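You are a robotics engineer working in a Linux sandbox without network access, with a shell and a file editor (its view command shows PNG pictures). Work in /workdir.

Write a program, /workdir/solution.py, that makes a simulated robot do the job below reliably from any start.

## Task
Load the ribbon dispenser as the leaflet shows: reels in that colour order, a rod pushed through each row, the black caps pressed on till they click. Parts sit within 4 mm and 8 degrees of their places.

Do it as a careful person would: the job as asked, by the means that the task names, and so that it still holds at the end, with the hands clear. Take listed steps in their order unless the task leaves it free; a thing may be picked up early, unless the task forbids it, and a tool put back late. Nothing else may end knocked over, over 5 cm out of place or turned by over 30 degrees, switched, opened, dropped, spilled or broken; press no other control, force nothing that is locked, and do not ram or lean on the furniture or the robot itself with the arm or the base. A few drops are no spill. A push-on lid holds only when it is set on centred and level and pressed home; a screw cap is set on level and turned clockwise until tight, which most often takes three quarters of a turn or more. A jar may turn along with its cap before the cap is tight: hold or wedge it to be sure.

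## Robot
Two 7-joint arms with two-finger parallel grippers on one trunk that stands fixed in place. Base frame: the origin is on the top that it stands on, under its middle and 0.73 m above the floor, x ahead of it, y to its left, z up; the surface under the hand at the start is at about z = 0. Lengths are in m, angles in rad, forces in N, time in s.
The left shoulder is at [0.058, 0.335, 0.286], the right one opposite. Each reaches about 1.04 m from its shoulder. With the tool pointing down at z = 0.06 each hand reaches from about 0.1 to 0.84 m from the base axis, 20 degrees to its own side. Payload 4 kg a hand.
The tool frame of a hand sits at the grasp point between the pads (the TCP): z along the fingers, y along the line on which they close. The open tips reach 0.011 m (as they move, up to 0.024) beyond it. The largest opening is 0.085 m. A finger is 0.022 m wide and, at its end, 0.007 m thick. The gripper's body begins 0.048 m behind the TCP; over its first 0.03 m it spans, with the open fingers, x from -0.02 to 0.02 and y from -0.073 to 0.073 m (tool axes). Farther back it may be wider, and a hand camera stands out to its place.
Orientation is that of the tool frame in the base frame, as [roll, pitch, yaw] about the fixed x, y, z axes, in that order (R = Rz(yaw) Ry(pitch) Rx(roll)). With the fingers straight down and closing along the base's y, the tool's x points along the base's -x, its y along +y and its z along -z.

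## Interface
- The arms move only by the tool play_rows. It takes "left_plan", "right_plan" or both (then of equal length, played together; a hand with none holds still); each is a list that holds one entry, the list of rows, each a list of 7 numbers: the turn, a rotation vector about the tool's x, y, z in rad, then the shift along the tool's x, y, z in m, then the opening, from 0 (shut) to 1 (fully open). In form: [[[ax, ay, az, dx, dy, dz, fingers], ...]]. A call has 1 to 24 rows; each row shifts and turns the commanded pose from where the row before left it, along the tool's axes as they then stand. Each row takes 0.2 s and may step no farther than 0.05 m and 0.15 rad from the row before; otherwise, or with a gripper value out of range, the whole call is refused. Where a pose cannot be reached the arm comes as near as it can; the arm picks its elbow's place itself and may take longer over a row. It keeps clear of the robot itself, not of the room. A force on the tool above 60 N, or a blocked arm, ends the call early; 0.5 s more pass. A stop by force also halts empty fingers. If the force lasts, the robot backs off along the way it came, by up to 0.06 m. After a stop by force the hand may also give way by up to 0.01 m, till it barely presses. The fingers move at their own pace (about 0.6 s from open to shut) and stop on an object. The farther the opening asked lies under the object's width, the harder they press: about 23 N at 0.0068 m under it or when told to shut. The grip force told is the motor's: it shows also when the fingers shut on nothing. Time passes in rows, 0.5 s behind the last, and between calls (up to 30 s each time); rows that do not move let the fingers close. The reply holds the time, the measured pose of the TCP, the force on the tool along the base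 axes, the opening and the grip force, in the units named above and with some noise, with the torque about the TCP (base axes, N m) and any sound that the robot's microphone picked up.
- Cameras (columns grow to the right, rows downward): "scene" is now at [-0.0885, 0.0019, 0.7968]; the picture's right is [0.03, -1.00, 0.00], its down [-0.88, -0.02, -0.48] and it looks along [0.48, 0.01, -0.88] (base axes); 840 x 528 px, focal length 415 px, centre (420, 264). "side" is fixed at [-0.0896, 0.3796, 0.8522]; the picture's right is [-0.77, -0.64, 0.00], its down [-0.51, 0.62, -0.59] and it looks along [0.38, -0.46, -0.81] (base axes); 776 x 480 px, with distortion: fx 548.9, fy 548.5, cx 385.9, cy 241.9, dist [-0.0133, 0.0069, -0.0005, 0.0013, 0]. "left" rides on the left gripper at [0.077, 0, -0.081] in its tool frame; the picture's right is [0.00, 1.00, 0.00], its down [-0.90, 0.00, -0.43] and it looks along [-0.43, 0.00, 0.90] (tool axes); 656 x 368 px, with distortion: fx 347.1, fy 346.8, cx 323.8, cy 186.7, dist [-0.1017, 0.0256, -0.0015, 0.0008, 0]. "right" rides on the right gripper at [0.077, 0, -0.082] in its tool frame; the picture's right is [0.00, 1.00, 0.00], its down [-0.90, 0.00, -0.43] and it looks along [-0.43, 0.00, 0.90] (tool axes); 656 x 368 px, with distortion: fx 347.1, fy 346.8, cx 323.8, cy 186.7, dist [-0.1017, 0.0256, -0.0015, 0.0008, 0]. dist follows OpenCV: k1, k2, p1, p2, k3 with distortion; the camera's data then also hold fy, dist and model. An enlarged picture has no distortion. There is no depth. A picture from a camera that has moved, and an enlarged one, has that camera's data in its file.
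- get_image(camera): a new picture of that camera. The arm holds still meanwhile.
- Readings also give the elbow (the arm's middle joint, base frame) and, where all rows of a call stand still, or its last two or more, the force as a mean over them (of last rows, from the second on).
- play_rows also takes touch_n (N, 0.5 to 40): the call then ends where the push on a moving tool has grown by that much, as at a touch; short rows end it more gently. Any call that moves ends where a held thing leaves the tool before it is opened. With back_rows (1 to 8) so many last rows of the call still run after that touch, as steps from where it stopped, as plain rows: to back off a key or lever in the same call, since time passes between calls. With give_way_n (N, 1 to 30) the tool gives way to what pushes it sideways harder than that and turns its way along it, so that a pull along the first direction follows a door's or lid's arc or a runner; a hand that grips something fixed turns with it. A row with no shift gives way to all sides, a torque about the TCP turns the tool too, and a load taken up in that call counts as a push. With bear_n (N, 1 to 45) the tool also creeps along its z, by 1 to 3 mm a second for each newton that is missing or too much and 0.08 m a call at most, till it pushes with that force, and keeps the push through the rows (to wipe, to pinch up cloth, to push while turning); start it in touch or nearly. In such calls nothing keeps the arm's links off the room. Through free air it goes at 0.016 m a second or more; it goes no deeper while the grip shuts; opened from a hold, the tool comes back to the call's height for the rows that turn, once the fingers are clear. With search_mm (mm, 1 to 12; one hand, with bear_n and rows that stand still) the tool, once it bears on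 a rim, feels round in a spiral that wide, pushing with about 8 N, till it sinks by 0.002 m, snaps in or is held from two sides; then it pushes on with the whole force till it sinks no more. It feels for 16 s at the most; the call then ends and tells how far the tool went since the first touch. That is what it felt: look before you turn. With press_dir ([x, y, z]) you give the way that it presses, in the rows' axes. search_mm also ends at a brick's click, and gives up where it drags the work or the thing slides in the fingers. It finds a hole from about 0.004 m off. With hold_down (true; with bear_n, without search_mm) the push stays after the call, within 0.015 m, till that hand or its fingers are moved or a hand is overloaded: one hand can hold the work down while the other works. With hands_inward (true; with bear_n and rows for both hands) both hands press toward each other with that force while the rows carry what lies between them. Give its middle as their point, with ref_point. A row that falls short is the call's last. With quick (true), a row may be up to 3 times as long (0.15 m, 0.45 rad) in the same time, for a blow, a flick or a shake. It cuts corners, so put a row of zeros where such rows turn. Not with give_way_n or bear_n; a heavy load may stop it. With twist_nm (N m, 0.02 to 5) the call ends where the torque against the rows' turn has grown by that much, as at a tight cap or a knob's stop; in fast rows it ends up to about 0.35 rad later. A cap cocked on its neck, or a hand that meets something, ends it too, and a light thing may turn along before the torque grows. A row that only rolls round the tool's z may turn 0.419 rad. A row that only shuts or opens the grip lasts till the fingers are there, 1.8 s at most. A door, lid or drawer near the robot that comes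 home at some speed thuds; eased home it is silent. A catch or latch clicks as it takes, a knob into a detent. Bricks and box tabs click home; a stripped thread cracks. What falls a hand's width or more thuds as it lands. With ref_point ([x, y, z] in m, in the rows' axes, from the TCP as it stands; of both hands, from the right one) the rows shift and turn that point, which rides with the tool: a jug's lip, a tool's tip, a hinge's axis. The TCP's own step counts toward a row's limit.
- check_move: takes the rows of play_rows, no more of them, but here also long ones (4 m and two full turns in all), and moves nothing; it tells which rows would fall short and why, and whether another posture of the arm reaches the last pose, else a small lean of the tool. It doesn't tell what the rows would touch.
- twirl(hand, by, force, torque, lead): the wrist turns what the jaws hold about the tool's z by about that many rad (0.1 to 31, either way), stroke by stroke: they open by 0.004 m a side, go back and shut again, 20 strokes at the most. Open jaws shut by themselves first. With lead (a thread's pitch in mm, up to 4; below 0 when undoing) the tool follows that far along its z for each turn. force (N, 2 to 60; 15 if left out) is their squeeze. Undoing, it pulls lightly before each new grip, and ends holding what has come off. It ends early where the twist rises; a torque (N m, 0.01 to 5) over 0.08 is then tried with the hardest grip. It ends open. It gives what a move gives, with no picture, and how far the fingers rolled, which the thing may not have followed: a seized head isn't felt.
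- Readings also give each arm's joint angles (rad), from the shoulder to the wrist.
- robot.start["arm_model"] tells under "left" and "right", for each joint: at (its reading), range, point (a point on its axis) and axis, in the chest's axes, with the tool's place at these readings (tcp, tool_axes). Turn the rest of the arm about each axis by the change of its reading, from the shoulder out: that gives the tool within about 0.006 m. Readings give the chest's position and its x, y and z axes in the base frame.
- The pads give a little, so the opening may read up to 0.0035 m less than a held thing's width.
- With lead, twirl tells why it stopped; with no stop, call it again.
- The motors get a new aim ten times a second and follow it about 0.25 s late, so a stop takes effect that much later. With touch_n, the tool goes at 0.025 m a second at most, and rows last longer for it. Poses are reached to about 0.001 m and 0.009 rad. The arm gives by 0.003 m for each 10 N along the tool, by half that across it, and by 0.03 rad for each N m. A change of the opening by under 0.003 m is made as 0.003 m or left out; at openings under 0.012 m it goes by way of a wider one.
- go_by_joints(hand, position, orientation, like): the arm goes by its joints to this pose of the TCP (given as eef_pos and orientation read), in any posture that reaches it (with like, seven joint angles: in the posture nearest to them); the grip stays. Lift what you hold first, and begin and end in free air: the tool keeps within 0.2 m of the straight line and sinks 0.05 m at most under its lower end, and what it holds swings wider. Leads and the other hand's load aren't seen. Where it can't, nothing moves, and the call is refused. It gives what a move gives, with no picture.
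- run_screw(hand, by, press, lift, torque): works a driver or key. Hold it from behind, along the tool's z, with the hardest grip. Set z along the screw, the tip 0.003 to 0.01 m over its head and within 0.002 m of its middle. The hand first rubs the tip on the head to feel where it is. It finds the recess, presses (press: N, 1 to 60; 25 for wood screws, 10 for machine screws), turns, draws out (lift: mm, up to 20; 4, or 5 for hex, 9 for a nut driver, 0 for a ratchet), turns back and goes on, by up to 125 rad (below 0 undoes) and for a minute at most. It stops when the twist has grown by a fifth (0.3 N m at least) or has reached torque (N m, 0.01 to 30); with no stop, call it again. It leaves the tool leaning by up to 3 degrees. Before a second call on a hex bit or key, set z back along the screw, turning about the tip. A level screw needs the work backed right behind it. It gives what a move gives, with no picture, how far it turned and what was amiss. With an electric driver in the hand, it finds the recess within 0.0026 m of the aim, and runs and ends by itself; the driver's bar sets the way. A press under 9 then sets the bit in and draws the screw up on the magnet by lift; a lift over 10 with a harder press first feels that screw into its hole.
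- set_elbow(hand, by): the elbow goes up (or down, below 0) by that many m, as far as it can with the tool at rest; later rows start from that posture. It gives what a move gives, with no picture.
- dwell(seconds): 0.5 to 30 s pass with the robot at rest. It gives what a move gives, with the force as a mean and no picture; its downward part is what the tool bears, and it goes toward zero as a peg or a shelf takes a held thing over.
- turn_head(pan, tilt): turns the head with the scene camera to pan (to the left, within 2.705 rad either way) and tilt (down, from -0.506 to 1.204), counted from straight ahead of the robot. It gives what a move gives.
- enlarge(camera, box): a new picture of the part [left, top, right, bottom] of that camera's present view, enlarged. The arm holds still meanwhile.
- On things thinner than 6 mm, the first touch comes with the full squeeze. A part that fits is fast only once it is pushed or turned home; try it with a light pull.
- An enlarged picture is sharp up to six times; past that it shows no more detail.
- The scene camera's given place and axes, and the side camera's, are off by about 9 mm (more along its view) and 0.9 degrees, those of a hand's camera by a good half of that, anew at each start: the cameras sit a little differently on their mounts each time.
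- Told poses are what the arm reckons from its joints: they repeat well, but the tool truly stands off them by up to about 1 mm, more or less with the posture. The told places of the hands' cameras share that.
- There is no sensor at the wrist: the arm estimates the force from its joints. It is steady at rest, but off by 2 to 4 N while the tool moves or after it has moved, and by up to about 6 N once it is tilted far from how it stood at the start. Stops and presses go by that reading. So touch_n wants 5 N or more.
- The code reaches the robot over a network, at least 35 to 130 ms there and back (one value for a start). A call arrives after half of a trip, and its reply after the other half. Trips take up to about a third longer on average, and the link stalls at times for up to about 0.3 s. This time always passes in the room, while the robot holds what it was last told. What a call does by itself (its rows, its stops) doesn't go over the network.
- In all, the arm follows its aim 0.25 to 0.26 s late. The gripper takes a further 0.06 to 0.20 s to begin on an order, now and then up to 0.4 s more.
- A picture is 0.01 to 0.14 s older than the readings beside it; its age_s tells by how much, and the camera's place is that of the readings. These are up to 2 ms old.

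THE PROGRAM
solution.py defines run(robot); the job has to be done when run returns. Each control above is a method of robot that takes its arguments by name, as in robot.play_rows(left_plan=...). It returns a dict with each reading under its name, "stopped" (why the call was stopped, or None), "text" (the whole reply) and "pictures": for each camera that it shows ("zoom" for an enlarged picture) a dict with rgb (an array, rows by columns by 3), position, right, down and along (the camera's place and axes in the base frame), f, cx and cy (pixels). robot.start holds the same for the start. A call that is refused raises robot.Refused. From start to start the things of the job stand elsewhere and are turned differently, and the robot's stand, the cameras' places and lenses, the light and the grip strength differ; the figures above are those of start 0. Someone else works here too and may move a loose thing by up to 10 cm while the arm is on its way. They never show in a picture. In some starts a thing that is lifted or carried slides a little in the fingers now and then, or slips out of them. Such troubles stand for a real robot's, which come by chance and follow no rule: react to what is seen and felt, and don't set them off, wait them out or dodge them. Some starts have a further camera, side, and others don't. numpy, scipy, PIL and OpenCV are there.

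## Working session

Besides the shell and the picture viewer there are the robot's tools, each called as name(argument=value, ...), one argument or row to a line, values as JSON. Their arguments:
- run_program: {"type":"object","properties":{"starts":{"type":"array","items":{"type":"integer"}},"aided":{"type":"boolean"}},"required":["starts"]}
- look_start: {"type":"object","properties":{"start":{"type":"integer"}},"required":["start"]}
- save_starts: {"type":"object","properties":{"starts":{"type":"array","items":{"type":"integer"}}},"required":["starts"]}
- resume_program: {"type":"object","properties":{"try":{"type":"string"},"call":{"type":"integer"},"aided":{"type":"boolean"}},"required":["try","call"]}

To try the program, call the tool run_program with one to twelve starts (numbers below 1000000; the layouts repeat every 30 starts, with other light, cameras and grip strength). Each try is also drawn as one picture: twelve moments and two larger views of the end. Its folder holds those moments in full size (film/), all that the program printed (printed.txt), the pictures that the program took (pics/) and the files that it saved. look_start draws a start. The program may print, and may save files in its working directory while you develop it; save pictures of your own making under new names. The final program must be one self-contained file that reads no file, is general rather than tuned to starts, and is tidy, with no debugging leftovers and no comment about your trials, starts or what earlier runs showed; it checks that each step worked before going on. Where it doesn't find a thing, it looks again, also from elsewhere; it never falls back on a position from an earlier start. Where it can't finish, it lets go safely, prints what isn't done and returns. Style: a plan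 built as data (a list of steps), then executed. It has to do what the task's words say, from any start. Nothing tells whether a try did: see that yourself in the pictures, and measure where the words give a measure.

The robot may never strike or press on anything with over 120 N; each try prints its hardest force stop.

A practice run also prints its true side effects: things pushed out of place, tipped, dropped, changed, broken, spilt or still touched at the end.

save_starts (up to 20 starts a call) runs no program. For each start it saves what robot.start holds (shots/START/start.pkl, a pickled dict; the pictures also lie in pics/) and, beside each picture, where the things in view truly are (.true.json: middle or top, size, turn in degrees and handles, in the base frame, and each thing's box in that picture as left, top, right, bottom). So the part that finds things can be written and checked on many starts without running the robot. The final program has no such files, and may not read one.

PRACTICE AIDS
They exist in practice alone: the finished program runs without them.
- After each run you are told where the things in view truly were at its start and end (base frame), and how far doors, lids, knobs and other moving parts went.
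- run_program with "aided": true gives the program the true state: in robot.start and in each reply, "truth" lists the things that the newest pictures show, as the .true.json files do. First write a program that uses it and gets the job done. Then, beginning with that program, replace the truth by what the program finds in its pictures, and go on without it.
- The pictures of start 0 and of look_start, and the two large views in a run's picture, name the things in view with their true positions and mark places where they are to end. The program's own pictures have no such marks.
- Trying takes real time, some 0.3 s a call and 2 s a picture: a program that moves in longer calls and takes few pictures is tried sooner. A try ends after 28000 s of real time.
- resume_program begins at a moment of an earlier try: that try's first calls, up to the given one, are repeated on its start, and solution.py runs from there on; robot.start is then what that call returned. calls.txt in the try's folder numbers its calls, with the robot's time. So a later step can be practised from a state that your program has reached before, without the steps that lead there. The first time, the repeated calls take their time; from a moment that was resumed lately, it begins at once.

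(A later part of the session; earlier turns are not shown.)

```bash
cd /workdir && cat parts/c_dispenser.py parts/d_parts.py parts/e_leaflet.py
```

```text
# ---------------------------------------------------------------- the dispenser

BOARD_Z, WALL_Z, AXLE_Z = 0.012, 0.060, 0.042
ROW_X, PITCH, WALL_IN, WALL_OUT = 0.040, 0.0318, 0.063, 0.073
WALLS = [box((-0.07, 0.07), (s * WALL_IN, s * WALL_OUT), (BOARD_Z, WALL_Z)) for s in (1, -1)]
RAILS = [box((s * a, s * b), (-WALL_IN, WALL_IN), (BOARD_Z, 0.0284))
         for s in (1, -1) for a, b in ((0.0102, 0.0187), (0.062, 0.0706))]
DIVIDERS = [box((s * 0.0187, s * 0.0615), (k * PITCH - 0.0053, k * PITCH + 0.0053), (BOARD_Z, 0.0336))
            for s in (1, -1) for k in (-1, 0, 1)]
SOLIDS = np.array(WALLS + RAILS + DIVIDERS)
BOARD = box((-0.145, 0.125), (-0.35, 0.35), (-1, BOARD_Z))
HAND_MOUNT, HEAD_MOUNT = (0.004, 0.008), (0.006, 0.01)  # how far a camera may be shifted and turned
EDGE_SPAN = 0.0025  # neighbouring edges lie farther apart than twice this


def top_edges(boxes, along_x, along_y):
    """Points on the upper edges of boxes, each with its edge's direction, clockwise from above."""
    return [(np.where(way, low + t * (high - low), [*corner[:2], high[2]]), sense * way)
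            for low, high in boxes for way, count, senses in ((X, along_x, (-1, 1)), (Y, along_y, (1, -1)))
            for corner, sense in zip((low, high), senses) for t in (np.arange(count) + 1) / (count + 1)]


EDGE_POINTS, EDGE_WAYS = map(np.array, zip(*top_edges(WALLS, 18, 3), *top_edges(RAILS, 0, 14),
                                           *top_edges(DIVIDERS, 5, 0)))


class Dispenser:
    """Where the dispenser stands, as x, y and yaw."""

    def __init__(self, place):
        self.place = np.array(place, float)

    @property
    def axes(self):
        return turn(self.place[2] * Z)

    def at(self, local):
        return np.asarray(local) @ self.axes.T + flat(self.place)

    def local(self, points):
        return (points - flat(self.place)) @ self.axes

    @property
    def way(self):
        """The direction in which the rods go in."""
        return self.axes[:, 1]

    def distance(self, points):
        return box_distance(self.local(points), np.array([*SOLIDS, BOARD]))

    def free_round(self, points):
        """How far the points keep from the dispenser, and within the edges of its board."""
        local = self.local(points)
        return min(box_distance(local, SOLIDS).min(), -box_distance(local - 0.5 * Z, BOARD[None]).max())

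    def hides(self, points):
        """Which of the points lie on the axle of a row, past its first wall."""
        x, y, z = np.moveaxis(self.local(points), -1, 0)
        return (np.hypot(abs(x) - ROW_X, z - AXLE_Z) < 0.006) & (y > -WALL_OUT + 0.003) & (y < WALL_OUT + 0.025)

    def edges_in(self, view, span):
        """The model's edge points that the view should show, with the edges found near them."""
        points = self.at(EDGE_POINTS)
        uv = view.project(points)
        normal = unit(view.project(self.at(EDGE_POINTS + 1e-4 * EDGE_WAYS)) - uv)[:, ::-1] * [1, -1]
        shown = view.inside(uv, 5) & ~hidden(EDGE_POINTS, self.local(view.eye), SOLIDS)
        index = np.flatnonzero(shown)
        uv, normal, scale = uv[index], normal[index], view.scale(points.mean(0))
        if span > EDGE_SPAN:
            shifts = plane_grid(0 * Z, X, Y, span, span, span / 15).reshape(-1, 1, 3)
            uv = view.best_outline(view.project(points[index] + shifts), normal, span * scale)
        offset, found = view.nearest_edges(uv, normal, max(2, min(span, EDGE_SPAN) * scale))
        return index[found], (uv + offset[:, None] * normal)[found], normal[found], len(index)

    def adjust(self, views, edges, place_sigma, mount_sigma, outlier):
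        """Moves the place, and the mount of the views' camera, onto the edges. Tells what is left over."""
        camera = views[0].camera
        sigma = np.r_[place_sigma, place_sigma, 5 * place_sigma, np.repeat(mount_sigma, 3)]
        first, step = np.r_[self.place, camera.mount], np.zeros(9)
        prior = np.r_[0, 0, 0, camera.mount] / (sigma + 1e-12) * (sigma > 0)

        def misses(x):
            self.place, camera.mount = np.split(first + x * sigma, [3])
            return np.concatenate([((v.project(self.at(EDGE_POINTS[i])) - uv) * n).sum(1) / v.scale(flat(self.place))
                                   for v, (i, uv, n, _) in zip(views, edges)])

        miss = misses(step)
        slope = np.array([(misses(1e-3 * e) - miss) / 1e-3 for e in np.eye(9)]).T
        for _ in range(8):
            weight = 1 / (1 + ((miss + slope @ step) / outlier) ** 2) / 0.0004 ** 2
            step = -np.linalg.solve(slope.T @ (slope * weight[:, None]) + np.eye(9), slope.T @ (weight * miss) + prior)
        return abs(misses(step))

    def fit(self, views, spans, place_sigma, mount_sigma=(0, 0)):
        """Fits to the edges found within ever smaller spans. Tells what share of them agree."""
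        for span in spans:
            edges = [self.edges_in(view, span) for view in views]
            miss = self.adjust(views, edges, place_sigma, mount_sigma, span / 4)
        return np.sum(miss < 0.0006) / max(40, sum(shown for *_, shown in edges))

    def fit_with_hand_camera(self, views):
        """Like fit. Each of the arm's poses is a little off, so each view's edges are picked by a fit of its own."""
        self.fit(views, (0.024, 0.012, 0.012, 0.006, 0.006), 0.02, HAND_MOUNT)
        for _ in range(2):
            edges = []
            for view in views:
                alone = Dispenser(self.place)
                alone.fit([view], (0.004, 0.002, 0.002, 0.001), 0.003)
                edges.append(alone.edges_in(view, 0.001))
            miss = self.adjust(views, edges, 0.02, HAND_MOUNT, 0.002)
        return np.sum(miss < 0.001) / max(40, sum(shown for *_, shown in edges))

    def grey(self, views):
        """The colour in which these views show the grey tops of the walls."""
        points = self.at([[x, y, WALL_Z] for x in np.linspace(-0.06, 0.06, 13) for y in (-0.068, 0.068)])
        values = [sample(v.rgb, uv)[v.inside(uv)] for v in views for uv in [v.project(points)]]
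        return np.median(np.concatenate(values), 0) + 1


def dispenser_guesses(view):
    """Places where the view shows two pale bars as long and as far apart as the walls."""
    pale, cell, found = np.log(blur(view.rgb.min(2), 0.7) + 10), 0.002, []
    for yaw in np.radians(np.arange(-45, 46, 3)):
        grid = plane_grid(np.array([0.38, 0, WALL_Z]), heading(yaw), heading(yaw + np.pi / 2), 0.45, 0.6, cell)
        top = sample(pale, view.project(grid))
        ridge = np.tanh(top - np.maximum(np.roll(top, 9, 1), np.roll(top, -9, 1)))
        beyond = cv2.blur(ridge, (3, 9))
        bar = cv2.blur(ridge, (3, 69)) - 0.1 * (np.roll(beyond, 41, 0) + np.roll(beyond, -41, 0))
        score = np.minimum(np.roll(bar, 34, 1), np.roll(bar, -34, 1))
        found += [(value, *grid[row, column, :2], yaw) for value, row, column in peaks(score, 3, 25)]
    guesses = []
    for _, *place in sorted(found, reverse=True):
        if all(norm(np.subtract(place, other)[:2]) > 0.05 for other in guesses):
            guesses.append(place)
    return guesses[:3]


# ---------------------------------------------------------------- reels, rods and caps

@dataclass(frozen=True)
class Kind:
    """A sort of part, turned about its axis. The axis points to a rod's tip and out of a cap's bore."""
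    name: str
    hand: str
    bodies: tuple  # cylinders: radius, from, to, and the count of points on each side line
    width: float  # where it is gripped
    opening: float  # of the fingers, to go round it
    depth: float  # of its axis beyond the TCP
    grips: tuple  # places along the axis to grip it by, the best first
    spots: int  # how many spots of its colour are tried in a picture
    bevels: tuple = (0, 0)  # of its ends
    rings: tuple = ()  # circles on its ends: radius and place along the axis
    bands: tuple = ()  # circles round its flank, likewise

    @property
    def reach(self):
        return max(np.hypot(radius, end) for radius, *ends, _ in self.bodies for end in ends)


ROD_TIP, ROD_NECK, ROD_END, CAP_END, RIBBON_RADIUS = 0.0915, -0.0675, -0.0915, 0.009, 0.023
REEL = Kind("reel", "left", ((0.024, -0.010, 0.010, 3),), 0.048, 0.066, 0.013, (0, 0.005, -0.005), 4,
            rings=tuple(product((0.0065, 0.012, 0.017), (0.010, -0.010))), bands=((0.024, 0.0085), (0.024, -0.0085)))
ROD = Kind("rod", "right", ((0.004, ROD_NECK, ROD_TIP, 16), (0.010, ROD_END, ROD_NECK, 5)),
           0.008, 0.020, 0.019, (-0.0085, -0.025, -0.045, 0.010), 12, bevels=(0.001, 0.001))
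CAP = Kind("cap", "left", ((0.0099, -CAP_END, CAP_END, 7),), 0.0195, 0.034, 0.020, (-0.005, 0, 0.005), 16,
           bevels=(0.0015, 0.0005), rings=((0.0042, CAP_END),))
LYING_Z = 0.028
SURE, UNSEEN = 0.4, 0.55  # the score of a match that is trusted, and of a piece of shaft that can't be seen
ROUGH = ((0.003, 40), (0.0015, 12), (0.0007, 3))
EXACT = ((0.003, 120), (0.0015, 60), (0.0008, 30), (0.0004, 8), (0.0002, 2))


class Outline:
    """The edges of a kind of part as one view would show them, for many poses at once."""

    def __init__(self, kind, colour, view, point, hider=None):
        self.view, self.scale, self.layers = view, view.scale(point), {}
        self.hider = hider if kind is ROD else None
        self.image = np.dstack([view.crisp_edges(point, 4 if kind is CAP else 0), view.likeness(colour, point)])
        self.colour_weight = 0.15 if kind is CAP else 0.3
        rows = []  # place along the axis, radius, angle from the eye, length, body, facing, on the flank, side line

        def circle(radius, along, body, facing, on_flank, count):
            rows.extend((along, radius, angle, 2 * np.pi * radius / count, body, facing, on_flank, 0)
                        for angle in round_of(count))

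        for body, (radius, start, end, count) in enumerate(kind.bodies):
            straight = end - start - sum(kind.bevels)
            rows += [(start + kind.bevels[0] + straight * (k + 0.5) / count, min(radius, RIBBON_RADIUS), side * np.pi / 2,
                      straight / count, body, 0, 0, 1) for k in range(count) for side in (1, -1)]
            for along, facing, bevel in zip((start, end), (-1, 1), kind.bevels):
                circle(radius - bevel, along, body, facing, 1, 22 if radius > 0.005 else 6)
        for radius, along in kind.rings:
            circle(radius, along, 0, np.sign(along), 0, 10)
        for radius, along in kind.bands:
            circle(radius, along, 0, 0, 1, 22)
        self.along, self.radius, angle, self.length, body, self.facing, on_flank, side = np.float32(rows).T
        self.on_flank, self.side, self.cos = on_flank > 0, side > 0, np.cos(angle)
        self.middle = np.float32([(start + end) / 2 for _, start, end, _ in kind.bodies])[body.astype(int)]
        self.bodies = np.float32(body[:, None] == range(len(kind.bodies)))
        self.girth = np.float32([np.pi * radius + 2 * (end - start) for radius, start, end, _ in kind.bodies])
        self.points = np.column_stack([self.along, self.radius * self.cos, self.radius * np.sin(angle)])
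        self.ways = np.column_stack([side, -np.sin(angle) * (1 - side), self.cos * (1 - side)])

    def trace(self, states):
        """Pixel places, outward normals and bodies' middles; weights as an edge and as a bound."""
        centre = np.float32((states[:, :3] - self.view.eye) @ self.view.axes)
        axis = np.float32(states[:, 3:] @ self.view.axes)
        eye_along = -(centre * axis).sum(1, keepdims=True)
        to_eye = -centre - eye_along * axis
        axes = np.stack([axis, unit(to_eye), np.cross(axis, unit(to_eye))], 1)
        points, ways = centre[:, None] + self.points @ axes, self.ways @ axes
        middle = centre[:, None] + self.middle[:, None] * axis[:, None]
        xy, middle = (p[..., :2] / np.maximum(p[..., 2:], 0.005) for p in (points, middle))
        normal = (ways[..., :2] - xy * ways[..., 2:])[..., ::-1] * np.float32([1, -1])
        stretch = norm(normal) + 1e-6
        normal *= (np.sign((normal * (xy - middle)).sum(-1)) / stretch)[..., None]
        face = (eye_along - self.along) * self.facing / norm(centre)[:, None]
        flank = self.on_flank & (self.cos * norm(to_eye)[:, None] > self.radius)
        edge = np.where(flank | self.side, 1, np.clip(4 * face, 0, 1) * np.where(self.on_flank, 1, 0.7))
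        bound = self.on_flank & (self.facing != 0) & ((face > 0) != flank) | self.side
        uv, middle = (p * self.view.focal + np.float32(self.view.centre) for p in (xy, middle))
        weight = self.length * np.minimum(stretch, 1) * self.view.inside(uv, 4)
        return uv, normal, middle, edge * weight, bound * weight

    def score(self, states, coarseness):
        """From about 0 to 1, how well the picture bears out each pose by its edges and its colour."""
        width = max(0.8, 0.6 * max(coarseness, 0.0004) * self.scale)
        if coarseness not in self.layers:
            layer = blur(self.image, width)
            layer[..., :2] *= 2.5 * width
            layer[..., :2] /= np.maximum(1, norm(layer[..., :2]))[..., None]
            self.layers[coarseness] = layer
        uv, normal, middle, edge, bound = self.trace(states)
        gap = (1.5 * width + 0.0005 * self.scale) * normal
        on, inner, outer, core = (sample(self.layers[coarseness], places) for places in
                                  (uv, uv - gap, uv + gap, (uv + middle) / 2))
        x, y = np.moveaxis(normal, -1, 0)
        aligned = np.maximum(on[..., 0] * (x * x - y * y) + on[..., 1] * 2 * x * y, 0)
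        coloured = ((inner + core) / 2 - outer)[..., 2]
        if self.hider:
            unseen = self.hider(states[:, None, :3] + self.along[:, None] * states[:, None, 3:]) & (self.radius < 0.005)
            aligned[unseen] = coloured[unseen] = UNSEEN
        edges = (aligned * edge) @ self.bodies / (edge @ self.bodies + 0.4 * self.girth)
        colour = (coloured * bound) @ self.bodies / (bound @ self.bodies + 0.1 * self.girth)
        by_body = 1.3 * (1 - self.colour_weight) * edges + self.colour_weight * colour
        return (by_body.mean(1) + by_body.min(1)) / 2


def round_of(count):
    return (np.arange(count) + 0.5) * 2 * np.pi / count


def with_unit_axes(states):
    return np.column_stack([states[:, :3], unit(states[:, 3:])])


def lying(states):
    """The poses, kept to the heights at which a part can lie."""
    return np.column_stack([states[:, :2], np.clip(states[:, 2], 0.008, 0.07), unit(states[:, 3:])])


@dataclass(eq=False)
class Part:
    """One reel, rod or cap, and where it was last seen."""
    kind: Kind
    colour: str
    centre: np.ndarray = None
    axis: np.ndarray = None
    score: float = 0.0

    def __str__(self):
        return f"{self.colour} {self.kind.name}"

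    def at(self, along):
        return self.centre + along * self.axis

    def distance(self, points):
        along = (points - self.centre) @ self.axis
        across = norm(points - self.centre - along[..., None] * self.axis)
        outs = [np.stack([across - radius, np.maximum(start - along, along - end)], -1)
                for radius, start, end, _ in self.kind.bodies]
        return np.min([norm(np.maximum(out, 0)) + np.minimum(out.max(-1), 0) for out in outs], 0)

    def points(self):
        """Points all over its surface."""
        local = [(along, radius * np.cos(angle), radius * np.sin(angle)) for radius, start, end, count in self.kind.bodies
                 for along in np.linspace(start, end, count) for angle in round_of(12)]
        return self.centre + np.array(local) @ frame(self.axis, RANDOM.normal(size=3)).T

    def match(self, views, states, tidy=with_unit_axes, levels=EXACT, hider=None):
        """The part as these views show it, sought from those poses."""
        outlines = [Outline(self.kind, self.colour, view, states[:, :3].mean(0), hider) for view in views]
        seen = self.best_match(outlines, states, tidy, levels)
        if self.kind is CAP and sum(seen.bore_evidence(view) for view in views) < 0:
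            seen.axis = -seen.axis
        return seen

    def best_match(self, outlines, states, tidy, levels):
        state, score = climb(lambda states, coarseness: np.mean([o.score(states, coarseness) for o in outlines], 0),
                             tidy(states), np.repeat([1, 1.3 / self.kind.reach], 3), levels, tidy)
        return Part(self.kind, self.colour, state[:3], state[3:], score)

    def bore_evidence(self, view):
        """Above zero where the view shows a cap's dark bore on its axis' end, or a blank face on the other."""
        facing = unit(view.eye - self.centre) @ self.axis
        face, across = self.at(np.copysign(CAP_END, facing)), frame(self.axis, view.eye - self.centre)[:, 1:]
        ring = np.array([heading(angle)[:2] for angle in round_of(16)]) @ across.T
        bore, rim = (np.median(sample(view.rgb.mean(2), view.project(face + radius * ring))) + 3
                     for radius in (0.002, 0.0072))
        return facing * abs(facing) * np.clip(np.log(rim / bore) - 0.2, -0.25, 0.25)

    def sightings(self, view, odds, hider):
        """Matches at the likeliest spots of one view, weighed by the odds that it lies there."""
        outline, found = Outline(self.kind, self.colour, view, view.on_level(view.size / 2, LYING_Z), hider), []
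        size, likeness = self.kind.bodies[-1][0] * outline.scale / 2, np.maximum(outline.image[..., 2], 0)
        spots = [(value * odds(spot, view) ** 3, *spot)
                 for value, row, column in peaks(blur(likeness, size) - blur(likeness, 3 * size), 50, int(3 * size))
                 for spot in [view.on_level(np.array([column, row]), LYING_Z)] if value > 0.08]
        for value, *spot in sorted(spots, reverse=True)[:self.kind.spots]:
            if value > 0:
                states = poses_near(np.array(spot), 0.008, count=2500)
                if self.kind is ROD:
                    states[:, 3:] = unit(flat(states[:, 3:])) + 0.04 * Z
                    states[:, :3] -= (ROD_NECK + ROD_END) / 2 * states[:, 3:]
                seen = self.best_match([outline], states, lying, ROUGH)
                centre = view.on_level(view.project(seen.centre), LYING_Z)
                found.append(replace(seen, centre=centre, score=seen.score * odds(centre, view)))
        return found


def poses_near(centre, spread, axis=None, wobble=0.0, count=3000):
    """Random poses round a place, turned any way unless an axis is given."""
    axes = RANDOM.normal(size=(count, 3))
    return np.column_stack([centre + spread * RANDOM.normal(size=(count, 3)),
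                            axes if axis is None else axis + wobble * axes])


# ---------------------------------------------------------------- the leaflet

SHEET_HALF, SHEET_HEIGHT, SHEET_LEAN, STAND_DEPTH = 0.21, 0.297, 0.52, 0.2
# On the sheet, to the right of its middle and up from its foot: the reels of its view from above.
PATCHES = np.array([(0.1574 - 0.0229 * k, up) for up in (0.0923, 0.035) for k in range(4)])
SHEET_CORNERS = np.array([(-SHEET_HALF, 0), (SHEET_HALF, 0), (SHEET_HALF, SHEET_HEIGHT), (-SHEET_HALF, SHEET_HEIGHT)])


def on_sheet(places, marks):
    """Points of the sheet for each of its places: x and y of its foot's middle, yaw and lean."""
    x, y, yaw, lean = places.T[..., None]
    right, up = marks.T
    back = up * np.sin(lean)
    return np.stack([x + back * np.cos(yaw) + right * np.sin(yaw), y + back * np.sin(yaw) - right * np.cos(yaw),
                     up * np.cos(lean)], -1)


class Leaflet:
    """The leaflet on its stand, found as a pale sheet in a view."""

    def __init__(self, view):
        pale, scale = np.log(view.rgb.min(2) + 10), view.scale(0.5 * X)
        pale = cv2.morphologyEx(pale, cv2.MORPH_CLOSE, np.ones((7, 7), np.uint8))
        sides = np.roll(SHEET_CORNERS, -1, 0) - SHEET_CORNERS
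        border = np.concatenate([SHEET_CORNERS + t * sides for t in np.linspace(0.04, 0.96, 12)])
        outward = np.tile(unit(sides)[:, ::-1] * [1, -1], (12, 1))

        def score(places, coarseness):
            light, gap = blur(pale, max(0.7, 0.5 * coarseness * scale)), (0.002 + coarseness) * outward
            inner, outer = (view.project(on_sheet(places, marks)) for marks in (border - gap, border + gap))
            return (np.tanh(5 * (sample(light, inner) - sample(light, outer))) * view.inside(outer)).mean(1)

        places = RANDOM.uniform([0.3, -0.5, -0.5, SHEET_LEAN], [0.7, 0.5, 0.5, SHEET_LEAN], (8000, 4))
        self.place, self.score = climb(score, places, np.array([1, 1, 4, 2]),
                                       ((0.02, 40), (0.01, 20), (0.005, 5), (0.002, 2), (0.001, 1)))

    def at(self, marks):
        return on_sheet(self.place, np.asarray(marks))

    def distance(self, points):
        x, y, z = np.moveaxis((points - flat(self.place[:3])) @ turn(self.place[2] * Z), -1, 0)
        lean = self.place[3]
        return np.max([z * np.sin(lean) - x * np.cos(lean), abs(y) - SHEET_HALF, x - STAND_DEPTH,
                       z - SHEET_HEIGHT * np.cos(lean)], 0)

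    def read(self, view):
        """The colours in the order of loading: the far row from the right, then the near row.

        Each is told by how it differs from the mean of them all, which the light on the sheet leaves as it is.
        """
        tint, known, readings = view.tint_and_shade()[0], np.array(list(RIBBONS.values())), []
        for shift in product(np.arange(-0.008, 0.0081, 0.002), (-0.006, 0, 0.006)):
            marks = [PATCHES + shift + offset for offset in product((-0.003, 0, 0.003), (-0.008, 0, 0.008))]
            seen = sample(tint, view.project(np.array([self.at(mark) for mark in marks]))).mean(0)
            misses = norm((seen - seen.mean(0))[:, None] - (known - known.mean(0)))
            patch, colour = linear_sum_assignment(misses)
            readings.append((misses[patch, colour].max(), [list(RIBBONS)[k] for k in colour]))
        worst, colours = min(readings)
        return colours if worst < 0.16 else None
```

```bash
cd /workdir && cat parts/f_arm.py
```

```text
# ---------------------------------------------------------------- the arms

WIDEST = 0.085
LEAST_SPAN, MOST_SPAN, MOST_ACROSS = 0.258, 0.70, 0.5  # from a shoulder to its wrist
CAMERA_SEAT, CAMERA_WAY = np.array([0.077, 0, -0.081]), np.array([-0.43, 0, 0.90])


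class Pose(NamedTuple):
    """A place and axes of the tool."""
    p: np.ndarray
    R: np.ndarray

    def at(self, local):
        return self.p + local @ self.R.T

    def moved(self, shift):
        return Pose(self.p + shift, self.R)

    def back(self, distance):
        return self.moved(-distance * self.R[:, 2])

    def raised(self, height):
        return self.moved(max(0, height - self.p[2]) * Z)

    def turned(self, vector, pivot):
        return Pose(pivot + turn(vector) @ (self.p - pivot), turn(vector) @ self.R)

    def toward(self, other, share):
        return Pose(self.p + share * (other.p - self.p), self.R @ turn(share * rotvec(self.R.T @ other.R)))

    def turn_to(self, other):
        return norm(rotvec(self.R.T @ other.R))

    @property
    def tilt(self):
        return angle_between(self.R[:, 2], -Z)


def finger_reach(opening):
    """How far the finger tips stand beyond the TCP."""
    return 0.024 - 0.057 * (1 - np.sqrt(1 - (opening / 0.114 - 0.103) ** 2))


@cache
def hand_points(opening):
    """Points all over the pads, finger links, body, wrist and camera, in the tool's frame."""
    tip, gap = finger_reach(opening), opening / 2
    blocks = [((-0.011, 0.011), (gap, gap + 0.007), (tip - 0.037, tip), 0.008),
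              ((-0.0135, 0.0135), (gap, gap + 0.025), (-0.048, tip - 0.037), 0.014),
              ((-0.02, 0.02), (0, 0.073), (-0.078, -0.048), 0.02),
              ((-0.04, 0.04), (0, 0.045), (-0.33, -0.085), 0.045),
              ((0.045, 0.1), (0, 0.025), (-0.115, -0.068), 0.028)]
    half = np.array([point for *spans, cell in blocks for point in
                     product(*(np.linspace(a, b, int(np.ceil((b - a) / cell)) + 1) for a, b in spans))])
    return np.concatenate([half, half * [1, -1, 1]])


def holding(hold, centre, axis, roll=0.0):
    """The pose that puts a held part (given in the tool's frame) there, rolled about its axis."""
    closing = np.cross(axis, Z if abs(axis[2]) < 0.99 else X) * np.copysign(1, hold.axis[0])
    R = turn(roll * axis) @ frame(axis, closing) @ frame(hold.axis, Y).T
    return Pose(centre - R @ hold.centre, R)


class Arm:
    """One arm: its readings, the pose that it was last told, and what it holds."""

    def __init__(self, robot, side):
        self.robot, self.side, self.camera = robot, side, Camera(side)
        self.inward = -Y if side == "left" else Y
        self.rest = Pose(np.array([0.36, 0, 0.36]) - 0.4 * self.inward, frame(self.inward))
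        model = robot.start["arm_model"][side]
        points, axes = np.array(model["point"]), np.array(model["axis"])
        self.shoulder = np.array([*points[0, :2], points[1, 2]]) + robot.start["chest position"]
        links = np.diff([points[1], points[3], points[5], model["tcp"]], axis=0)
        self.upper, self.lower, self.hand = norm(links)
        self.roll_signs = np.sign((axes[::2] * [Z, *links]).sum(1))
        self.part, self.hold, self.clicked = None, None, False
        self.read(robot.start)
        self.aim, self.opening = self.pose, self.width

    def read(self, reply):
        self.pose = Pose(np.array(reply[f"{self.side}_eef_pos"]),
                         Rotation.from_euler("xyz", reply[f"{self.side}_orientation"]).as_matrix())
        self.width, self.force = reply[f"{self.side}_width"], np.array(reply[f"{self.side}_wrist_force"])
        self.joints = np.array(reply[f"{self.side}_joint angles"])
        self.clicked |= any(sound in str(reply.get("heard")) for sound in ("snap", "click"))

    def look(self):
        return View(self.robot.get_image(camera=self.side)["pictures"][self.side], self.camera)

    def wrist(self, pose):
        return pose.back(self.hand).p - self.shoulder

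    def posture(self, pose):
        """The joint angles that reach the pose with the elbow straight up."""
        wrist, tool = self.wrist(pose), pose.R[:, 2]
        across = unit(np.cross(Z, wrist))
        elbow = np.arccos(np.clip((wrist @ wrist - self.upper ** 2 - self.lower ** 2)
                                  / (2 * self.upper * self.lower), -1, 1))
        lift = angle_between(Z, wrist) - np.arctan2(self.lower * np.sin(elbow), self.upper + self.lower * np.cos(elbow))
        forearm = turn((lift + elbow) * across) @ Z
        hinge = unit(np.cross(forearm, tool))
        rolls = self.roll_signs * [angle_about(Z, Y, across), 0, angle_about(forearm, across, hinge),
                                   angle_about(tool, hinge, -pose.R[:, 1])]
        return np.insert(rolls, [1, 2, 3], [lift, elbow, angle_between(forearm, tool)])

    def reaches(self, pose):
        """Whether the pose is within the joints' ranges, and clear of the other arm at its rest."""
        wrist = self.wrist(pose)
        return (LEAST_SPAN - 0.002 < norm(wrist) < MOST_SPAN and wrist @ (self.inward - 0.2 * X) < MOST_ACROSS and
                (abs(self.posture(pose)) < [2.2, 2.0, 1, 3, 2.0, 1.95, 2.7]).all())

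    @property
    def strayed(self):
        """Whether the arm has wandered far from the posture with the elbow up."""
        return abs(self.joints - self.posture(self.pose)).max() > 1.1

    def leaned(self, pose, axis=Y, pivot=None, least=LEAST_SPAN):
        """The pose, leaned about the axis just so far that the wrist keeps clear of the shoulder."""
        axis = axis * np.sign(np.cross(axis, -pose.R[:, 2]) @ (pose.p - self.shoulder + 0.1 * X))
        for angle in np.arange(0, 0.9, 0.01):
            leaned = pose.turned(angle * axis, pose.p if pivot is None else pivot)
            if norm(self.wrist(leaned)) >= least:
                break
        return leaned

    def unwound(self, start, end):
        """Poses on the way from start to end by which the last joint stays within its range."""
        twist = self.roll_signs[3] * (self.posture(end)[6] - self.posture(start)[6]) * Z
        twist = twist if norm(twist) > 2 else 0 * Z
        plain = Pose(end.p, end.R @ turn(-twist))
        return [Pose(p, R @ turn(share * twist)) for share in np.linspace(0, 1, 7)
                for p, R in [start.toward(plain, share)]]

    def path(self, way, step):
        """Poses along the way, each within one row of the last, leaned where they pass the shoulder."""
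        poses = [self.aim]
        for start, end in zip([self.aim, *way], way):
            count = int(max(norm(end.p - start.p) / step, start.turn_to(end) / 0.125) + 0.999) or 1
            for k in range(1, count + 1):
                last, pose = poses[-1], start.toward(end, k / count)
                pose = pose if end is way[-1] and k == count else self.leaned(pose, least=LEAST_SPAN - 0.006)
                pieces = int(last.turn_to(pose) / 0.135) + 1
                poses += [last.toward(pose, (piece + 1) / pieces) for piece in range(pieces)]
        return poses[1:]

    def plan(self, poses):
        """The rows of play_rows that lead through these poses, as its argument."""
        rows = [[*rotvec(last.R.T @ pose.R), *(pose.p - last.p) @ last.R, min(1, self.opening / WIDEST)]
                for last, pose in zip([self.aim, *poses], poses)]
        return {f"{self.side}_plan": [np.array(rows).tolist()]}

    def arrived(self, reply, goal, free):
        """Takes in the reply to a move, and tells whether it ran to its end. Raises if it went wrong."""
        self.read(reply)
        short = norm(self.pose.p - goal.p) > (0.006 if free else 0.015) or self.pose.turn_to(goal) > 0.15
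        if reply["stopped"] or "out of reach" in reply["text"] or short and norm(self.force) < 12:
            self.aim = self.pose
        else:
            self.aim = goal.toward(self.pose, 0.4 if free and not short else 0)
        if self.part and self.width < self.part.kind.width - 0.004:
            raise Trouble(f"the {self.let_be()} slipped out of the fingers")
        if short and not reply["stopped"]:
            raise Trouble(f"the {self.side} arm fell short of its aim")
        return not reply["stopped"]

    def go(self, *way, step=0.04, opening=None, touch=None, free=True):
        """Moves along the poses. With a touch force it tells whether it got there; else a stop raises."""
        self.opening = self.opening if opening is None else opening
        path, options = self.path(way, step), {"touch_n": touch} if touch else {}
        for poses in (path[first:first + 24] for first in range(0, len(path), 24)):
            reply = self.robot.play_rows(**self.plan(poses), **options)
            if not self.arrived(reply, poses[-1], free and not touch):
                if touch:
                    return False
                raise Trouble(f"the {self.side} arm was stopped: {reply['stopped']}")
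        return True

    def feel(self, goal, force, slack, step=0.005):
        """Feels its way straight to the goal, and tells whether it came within the slack of it.

        The force is only an estimate, so a touch counts once it has come twice at the same place.
        """
        way, left = unit(goal.p - self.aim.p), np.inf
        for _ in range(8):
            done = self.go(goal, step=step, touch=force)
            before, left = left, (goal.p - self.pose.p) @ way
            if done or left < slack:
                return True
            if left > before - 0.0015:
                break
            self.go(goal.moved(-(left + 0.003) * way))
        return False

    def grip(self, opening):
        self.go(self.aim, opening=opening, free=False)

    def take(self, part):
        """Shuts the fingers on the part."""
        with suppress(Trouble):
            self.grip(0)
        if abs(self.width - part.kind.width + 0.001) > 0.0035 or norm(self.pose.p - self.aim.p) > 0.006:
            self.grip(min(WIDEST, max(part.kind.opening, self.width + 0.012)))
            raise Trouble(f"the fingers did not shut on the {part} as they should")
        self.part = part
        self.note_hold(part)

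    def note_hold(self, seen):
        """Keeps how the part lies in the tool's frame, where the pads centre it between them."""
        centre, axis = np.array([seen.centre - self.pose.p, seen.axis]) @ self.pose.R * [1, 0, 1]
        self.hold = Part(seen.kind, seen.colour, centre, unit(axis))

    def held(self, pose):
        """The held part as it would lie with the tool at that pose."""
        return Part(self.hold.kind, self.hold.colour, pose.at(self.hold.centre), pose.R @ self.hold.axis)

    def let_be(self):
        """Notes that the part is no longer held, and where it was left."""
        part, left = self.part, self.held(self.pose)
        part.centre, part.axis, self.part, self.hold = left.centre, left.axis, None, None
        return part

    def release(self):
        self.grip(self.let_be().kind.width + 0.011)

    def placing(self, hold, centre, axis):
        """The pose, as upright as can be, that puts a part there with that hold."""
        if hold.kind is REEL:
            axis = axis * np.copysign(1, (axis @ self.inward) * hold.axis[0])
        return self.leaned(holding(hold, centre, axis), axis, centre)

    def behind(self, point, way):
        """The pose in which the shut fingers push that way on the point.

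        The left ones lie flat on it, which keeps a cap square. The right ones lean back to leave them room.
        """
        lean, overlap = (0, 0.009) if self.side == "left" else (0.365, 0.003)
        R = frame(way + lean * Z)
        return self.leaned(Pose(point - overlap * Z - R @ [0.011, 0, finger_reach(0)], R), way, point)

    def straighten(self):
        """Goes by its joints to the rest pose, in the posture from which the whole job is within reach."""
        reply = self.robot.go_by_joints(hand=self.side, position=self.rest.p.tolist(),
                                        orientation=Rotation.from_matrix(self.rest.R).as_euler("xyz").tolist(),
                                        like=self.posture(self.rest).tolist())
        if not self.arrived(reply, self.rest, True):
            raise Trouble(f"the {self.side} arm was stopped: {reply['stopped']}")
```

```bash
cd /workdir && cat parts/g_bench.py
```

```text
# ---------------------------------------------------------------- the bench: seeing and getting about

HEAD_POSES = ((0, 1.1), (0.5, 1.0), (-0.5, 1.0), (0, 0.8))
# Views of the dispenser for each hand's camera: turn of the hand, height, and shift along x and y.
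SURVEY_VIEWS = ((0, 0.12, 0, 0), (0.8, 0.09, 0, 0), (-0.8, 0.09, 0, 0), (0, 0.07, 0.05, 0), (0, 0.07, -0.05, 0))
ROBOT_BODY = np.array([box((-0.1, 0.08), (-0.055, 0.055), (0, 1))] +
                      [box((0, 0.115), (s * 0.275, s * 0.39), (0, 0.33)) for s in (1, -1)])
AGREED = 0.35  # the share of the dispenser's edges that a fit has to find
CARRY_STEP, TRAVEL_HEIGHTS = 0.025, (0.11, 0.14, 0.19, 0.26, 0.34)


class Bench:
    """The robot and all that it knows of what stands before it."""

    def __init__(self, robot):
        self.robot, self.scene = robot, Camera("scene")
        self.arms = {side: Arm(robot, side) for side in ("left", "right")}
        self.overview = self.dispenser = self.leaflet = None
        self.parts, self.fitted, self.stands, self.misses = [], [], [], []

    def turn_head(self, pan, tilt):
        self.robot.turn_head(pan=pan, tilt=tilt)
        self.overview = View(self.robot.get_image(camera="scene")["pictures"]["scene"], self.scene)

    def zoom(self, point, half_width, wide=None):
        """An enlarged view round that point, by the camera of the wide view or else from the head."""
        wide = wide or self.overview
        half = wide.size * np.clip(half_width * wide.scale(point) / wide.size[0], 1 / 12, 1 / 2)
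        middle = np.clip(wide.project(point), half, wide.size - half)
        reply = self.robot.enlarge(camera=wide.camera.name, box=np.r_[middle - half, middle + half].round(2).tolist())
        return View(reply["pictures"]["zoom"], wide.camera)

    def look_at(self, arm, part):
        """A view of the part by the hand's camera, enlarged if it is a cap."""
        return self.zoom(part.centre, 0.055, arm.look()) if part.kind is CAP else arm.look()

    def ready_arms(self):
        """Lifts the hands and sends them to rest, the right one first, which leaves the left one room."""
        left, right = self.arms.values()
        right.go(right.aim.raised(right.rest.p[2]), Pose(right.rest.p, right.aim.R))
        right.straighten()
        left.go(left.aim.raised(left.rest.p[2]))
        left.straighten()

    def find_dispenser(self):
        for head_pose in HEAD_POSES:
            self.turn_head(*head_pose)
            for guess in dispenser_guesses(self.overview):
                dispenser = Dispenser(guess)
                view = self.zoom(dispenser.at(AXLE_Z * Z), 0.16)
                if dispenser.fit([view], (0.012, 0.008, 0.004, 0.002, 0.001), 0.02) > 0.75 * AGREED:
                    self.dispenser = dispenser
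                    return
        raise Trouble("the dispenser is nowhere to be seen")

    def calibrate_hand(self, arm):
        """Learns how a hand's camera sits and sees colours, and tells where it finds the dispenser."""
        self.make_way(arm)
        views = []
        for angle, height, x, y in SURVEY_VIEWS:
            target = self.dispenser.at([x, y, AXLE_Z])
            arm.go(arm.leaned(Pose(target + height * Z, turn(angle * Z) @ arm.rest.R), pivot=target), opening=WIDEST)
            views.append(arm.look())
        trials = []
        for x, y in product((0, 0.025, -0.025), repeat=2):
            arm.camera.mount, trial = np.zeros(6), Dispenser(self.dispenser.place + [x, y, 0])
            trials.append((trial.fit_with_hand_camera(views), trial, arm.camera.mount))
            if trials[-1][0] > 0.6:
                break
        agreement, found, arm.camera.mount = max(trials, key=lambda trial: trial[0])
        if agreement < AGREED:
            raise Trouble(f"the {arm.side} camera's views of the dispenser don't agree")
        arm.camera.grey = found.grey(views)
        return found

    def calibrate(self):
        """Finds the dispenser, and with it as the target learns how each camera sits and sees colours."""
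        self.make_way()
        self.find_dispenser()
        view = self.zoom(self.dispenser.at(AXLE_Z * Z), 0.16)
        ray = view.ray(view.project(self.dispenser.at(AXLE_Z * Z)))
        right, self.dispenser = [self.calibrate_hand(self.arms[side]) for side in ("right", "left")]
        if norm(right.at(0 * Z) - self.dispenser.at(0 * Z)) > 0.005:
            raise Trouble("the hands' cameras don't agree where the dispenser is")
        self.scene.mount[3:] += rotvec(swing(ray, self.dispenser.at(AXLE_Z * Z) - view.eye)) @ view.told_axes
        if self.dispenser.fit([view], (0.004, 0.003, 0.002, 0.001, 0.001), 0, HEAD_MOUNT) < AGREED:
            raise Trouble("the head's view of the dispenser doesn't agree with the hands'")
        self.scene.grey = self.dispenser.grey([view])

    def read_leaflet(self):
        self.make_way()
        for head_pose in HEAD_POSES:
            if head_pose is not HEAD_POSES[0]:
                self.turn_head(*head_pose)
            self.leaflet = Leaflet(self.overview)
            colours = self.leaflet.read(self.zoom(self.leaflet.at(PATCHES).mean(0), 0.15))
            if colours:
                return colours
        raise Trouble("the leaflet's colours can't be made out")

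    def track_dispenser(self):
        """Follows the dispenser, should the board have shifted."""
        before = self.dispenser.place
        view = self.zoom(self.dispenser.at(AXLE_Z * Z), 0.16)
        agreement = self.dispenser.fit([view], (0.002, 0.001, 0.001), 0.002)
        if agreement < AGREED:
            self.dispenser.place = before
            agreement = self.dispenser.fit([view], (0.02, 0.008, 0.004, 0.002, 0.001), 0.01)
        if agreement < AGREED or norm((self.dispenser.place - before) * [1, 1, 0.05]) < 0.0005:
            self.dispenser.place = before
        return agreement >= AGREED

    def clearance(self, points, but=None):
        """How far the points keep from the table and all that is known to stand on it, but for one part."""
        things = [self.dispenser, self.leaflet, *(p for p in self.parts if p is not but and p.centre is not None)]
        low = points[points[:, 2] < points[:, 2].min() + 0.1]
        return min(points[:, 2].min(), box_distance(points, ROBOT_BODY).min(),
                   *(thing.distance(points if thing is self.leaflet else low).min() for thing in things if thing))

    def room(self, arm, pose, opening, but=None):
        return self.clearance(pose.at(hand_points(round(opening, 3))), but or arm.part)

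    def travel(self, arm, goal, opening=None):
        """Takes the hand up, across at the lowest height that is free, and down to the goal."""
        for height in TRAVEL_HEIGHTS:
            across = arm.unwound(arm.aim.raised(height), goal.raised(height))
            rooms = [self.room(arm, pose, arm.opening) for pose in across[1:-1]]
            if arm.part:
                rooms += [self.clearance(arm.held(pose).points(), arm.part) for pose in across[1:-1]]
            if min(rooms) > 0.005:
                break
        arm.go(*across, goal, step=CARRY_STEP if arm.part else 0.04, opening=opening)

    def make_way(self, worker=None):
        """Sends the other arm, or both, to rest. An empty arm whose posture has strayed is set right there."""
        for arm in self.arms.values():
            strayed = arm.strayed and not arm.part
            if (arm is not worker or strayed) and norm(arm.aim.p - arm.rest.p) > 0.01:
                arm.go(arm.aim.raised(0.16))
                with suppress(Trouble):
                    self.travel(arm, arm.rest)
            if arm is not worker and norm(arm.aim.p - arm.rest.p) > 0.01 or arm.strayed and not arm.part:
                arm.straighten()

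    def hand_for(self, kind, point):
        """The hand that fits such parts, unless the point lies too far over on the other's side."""
        own, other = sorted(self.arms.values(), key=lambda arm: arm.side != kind.hand)
        return own if point @ own.inward < 0.2 else other

    def viewpoints(self, arm, points, distance):
        """Two free poses from which the hand's camera sees the points from different sides, past the walls."""
        point, options = points.mean(0), []
        for angle, tilt, farther in product(np.arange(-3, 3.1, 0.6), (0, 0.35, 0.7), (0, 0.05, 0.12)):
            R = turn(tilt * unit(np.cross(point, Z))) @ turn(angle * Z) @ arm.rest.R
            pose = Pose(point - R @ (CAMERA_SEAT + (distance + farther) * CAMERA_WAY), R)
            pose = arm.leaned(pose, pivot=point)
            unseen = hidden(self.dispenser.local(points), self.dispenser.local(pose.at(CAMERA_SEAT)), np.array(WALLS))
            options.append((abs(abs(angle) - 0.6) + 3 * tilt + 15 * farther + 8 * unseen.mean(), pose))
        chosen = []
        for _, pose in sorted(options, key=lambda option: option[0]):
            sight = point - pose.at(CAMERA_SEAT)
            if (all(angle_between(sight, point - other.at(CAMERA_SEAT)) > 0.35 for other in chosen)
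                    and arm.reaches(pose) and self.room(arm, pose, WIDEST) > 0.01):
                chosen.append(pose)
                if len(chosen) == 2:
                    return sorted(chosen, key=arm.aim.turn_to)
        return []

    def odds(self, part, spot, view):
        """Nil off the table, on the leaflet's pictures and on the fingers; lower where something else stands."""
        uv = view.project(spot)
        sheet = np.float32(view.project(self.leaflet.at(SHEET_CORNERS)))
        if (not -0.1 < spot[0] < 0.75 or abs(spot[1]) > 0.8 or box_distance(spot[None], ROBOT_BODY)[0] < 0 or
                cv2.pointPolygonTest(sheet, uv.tolist(), False) > 0 or not view.inside(uv, 12) or
                view.camera is not self.scene and uv[1] > 0.65 * view.size[1]):
            return 0
        others = [self.leaflet, *(p for p in self.parts if p.colour != part.colour and p.centre is not None)]
        crowded = (abs(self.dispenser.local(spot)[:2]) < 0.085).all() or any(o.distance(spot) < 0.022 for o in others)
        return 0.75 if crowded else 1

    def trust(self, seen, part):
        """The match's score: nil if it is only another part, fitted already, and less where grips have failed."""
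        def near(other):
            return other is not part and other.colour == seen.colour and norm(other.centre - seen.centre) < 0.015

        return 0 if any(map(near, self.fitted)) else seen.score * 0.85 ** sum(map(near, self.misses))

    def sunk(self, seen, part):
        """Whether the match lies partly inside the table, the dispenser or a fitted part, as no real part can."""
        points = seen.points()
        points = points[~self.dispenser.hides(points)]
        things = [self.dispenser, *(other for other in self.fitted if other is not part)]
        return min(points[:, 2].min(), *(thing.distance(points).min() for thing in things)) < -0.0045

    def sightings(self, part, views):
        """Distinct places where the views may show the part, the likeliest first."""
        odds, found = partial(self.odds, part), []
        matches = [replace(seen, score=self.trust(seen, part))
                   for view in views for seen in part.sightings(view, odds, self.dispenser.hides)]
        for seen in sorted(matches, key=lambda seen: -seen.score):
            if seen.score > 0.7 * SURE and all(norm(seen.centre - other.centre) > 0.025 for other in found):
                found.append(seen)
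        return found

    def board_views(self):
        self.make_way()
        return [self.zoom(self.dispenser.at([0, y, LYING_Z]), 0.26) for y in (0.2, -0.2)]

    def survey(self, views, *kinds):
        """Notes where the views show the parts of these kinds that are still loose."""
        loose = [part for part in self.parts if part.kind in kinds and part not in self.fitted]
        for colour in dict.fromkeys(part.colour for part in loose):
            alike = [part for part in loose if part.colour == colour]
            found = [seen for seen in self.sightings(alike[0], views)[:len(alike)] if seen.score > SURE]
            for part, seen in zip_longest(alike, sorted(found, key=lambda seen: seen.centre @ (Y - X))):
                part.centre, part.axis = (seen.centre, seen.axis) if seen else (None, None)

    def inspect(self, part, guess, again=True):
        """Looks closely from two sides where the part is thought to be, and tells whether it is there."""
        arm, views = self.hand_for(part.kind, guess.centre), []
        self.make_way(arm)
        for pose in self.viewpoints(arm, guess.points(), 0.16 + 1.1 * part.kind.reach):
            with suppress(Trouble):
                self.travel(arm, pose, WIDEST)
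                views.append(self.look_at(arm, guess))
        if not views:
            return False
        states = np.concatenate([poses_near(guess.centre, 0.007, guess.axis, 0.08),
                                 poses_near(guess.centre, 0.010, *((guess.axis, 0.2) if part.kind is ROD else ()))])
        seen = part.match(views, states, hider=self.dispenser.hides)
        if self.trust(seen, part) < SURE or self.sunk(seen, part):
            return again and any(self.inspect(part, other, False) for other in self.sightings(part, [arm.look()])[:1])
        for twin in self.parts:
            if twin.colour == part.colour and twin.centre is not None and seen.distance(twin.centre) < 0.008:
                twin.centre = None
        sunk = np.clip(-self.clearance(seen.points(), part), 0, 0.0015)
        part.centre, part.axis = seen.centre + sunk * Z, seen.axis
        return True

    def searches(self, kind):
        """Views of ever more of the table: from the head, and then from the hand."""
        views = self.board_views()
        self.survey(views, kind)
        yield views
        yield [self.zoom(np.array([x, y, 0]), 0.3) for x in (0.5, 0.15) for y in (0.45, 0, -0.45)]
        for y, x in product((0.15, -0.15, 0.45, -0.45), (0.25, 0.5)):
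            spot = x * X - y * self.arms[kind.hand].inward
            arm = self.hand_for(kind, spot)
            self.make_way(arm)
            for pose in self.viewpoints(arm, spot[None], 0.4)[:1]:
                with suppress(Trouble):
                    self.travel(arm, pose, WIDEST)
                yield [arm.look()]

    def locate(self, part):
        """Finds the part exactly: where it was last seen, or else by searching."""
        if part.centre is not None and self.inspect(part, replace(part)):
            return
        for views in self.searches(part.kind):
            if any(self.inspect(part, seen, False) for seen in self.sightings(part, views)[:3]):
                return
        part.centre, self.misses = None, []
        raise Trouble(f"the {part} is nowhere to be seen")
```

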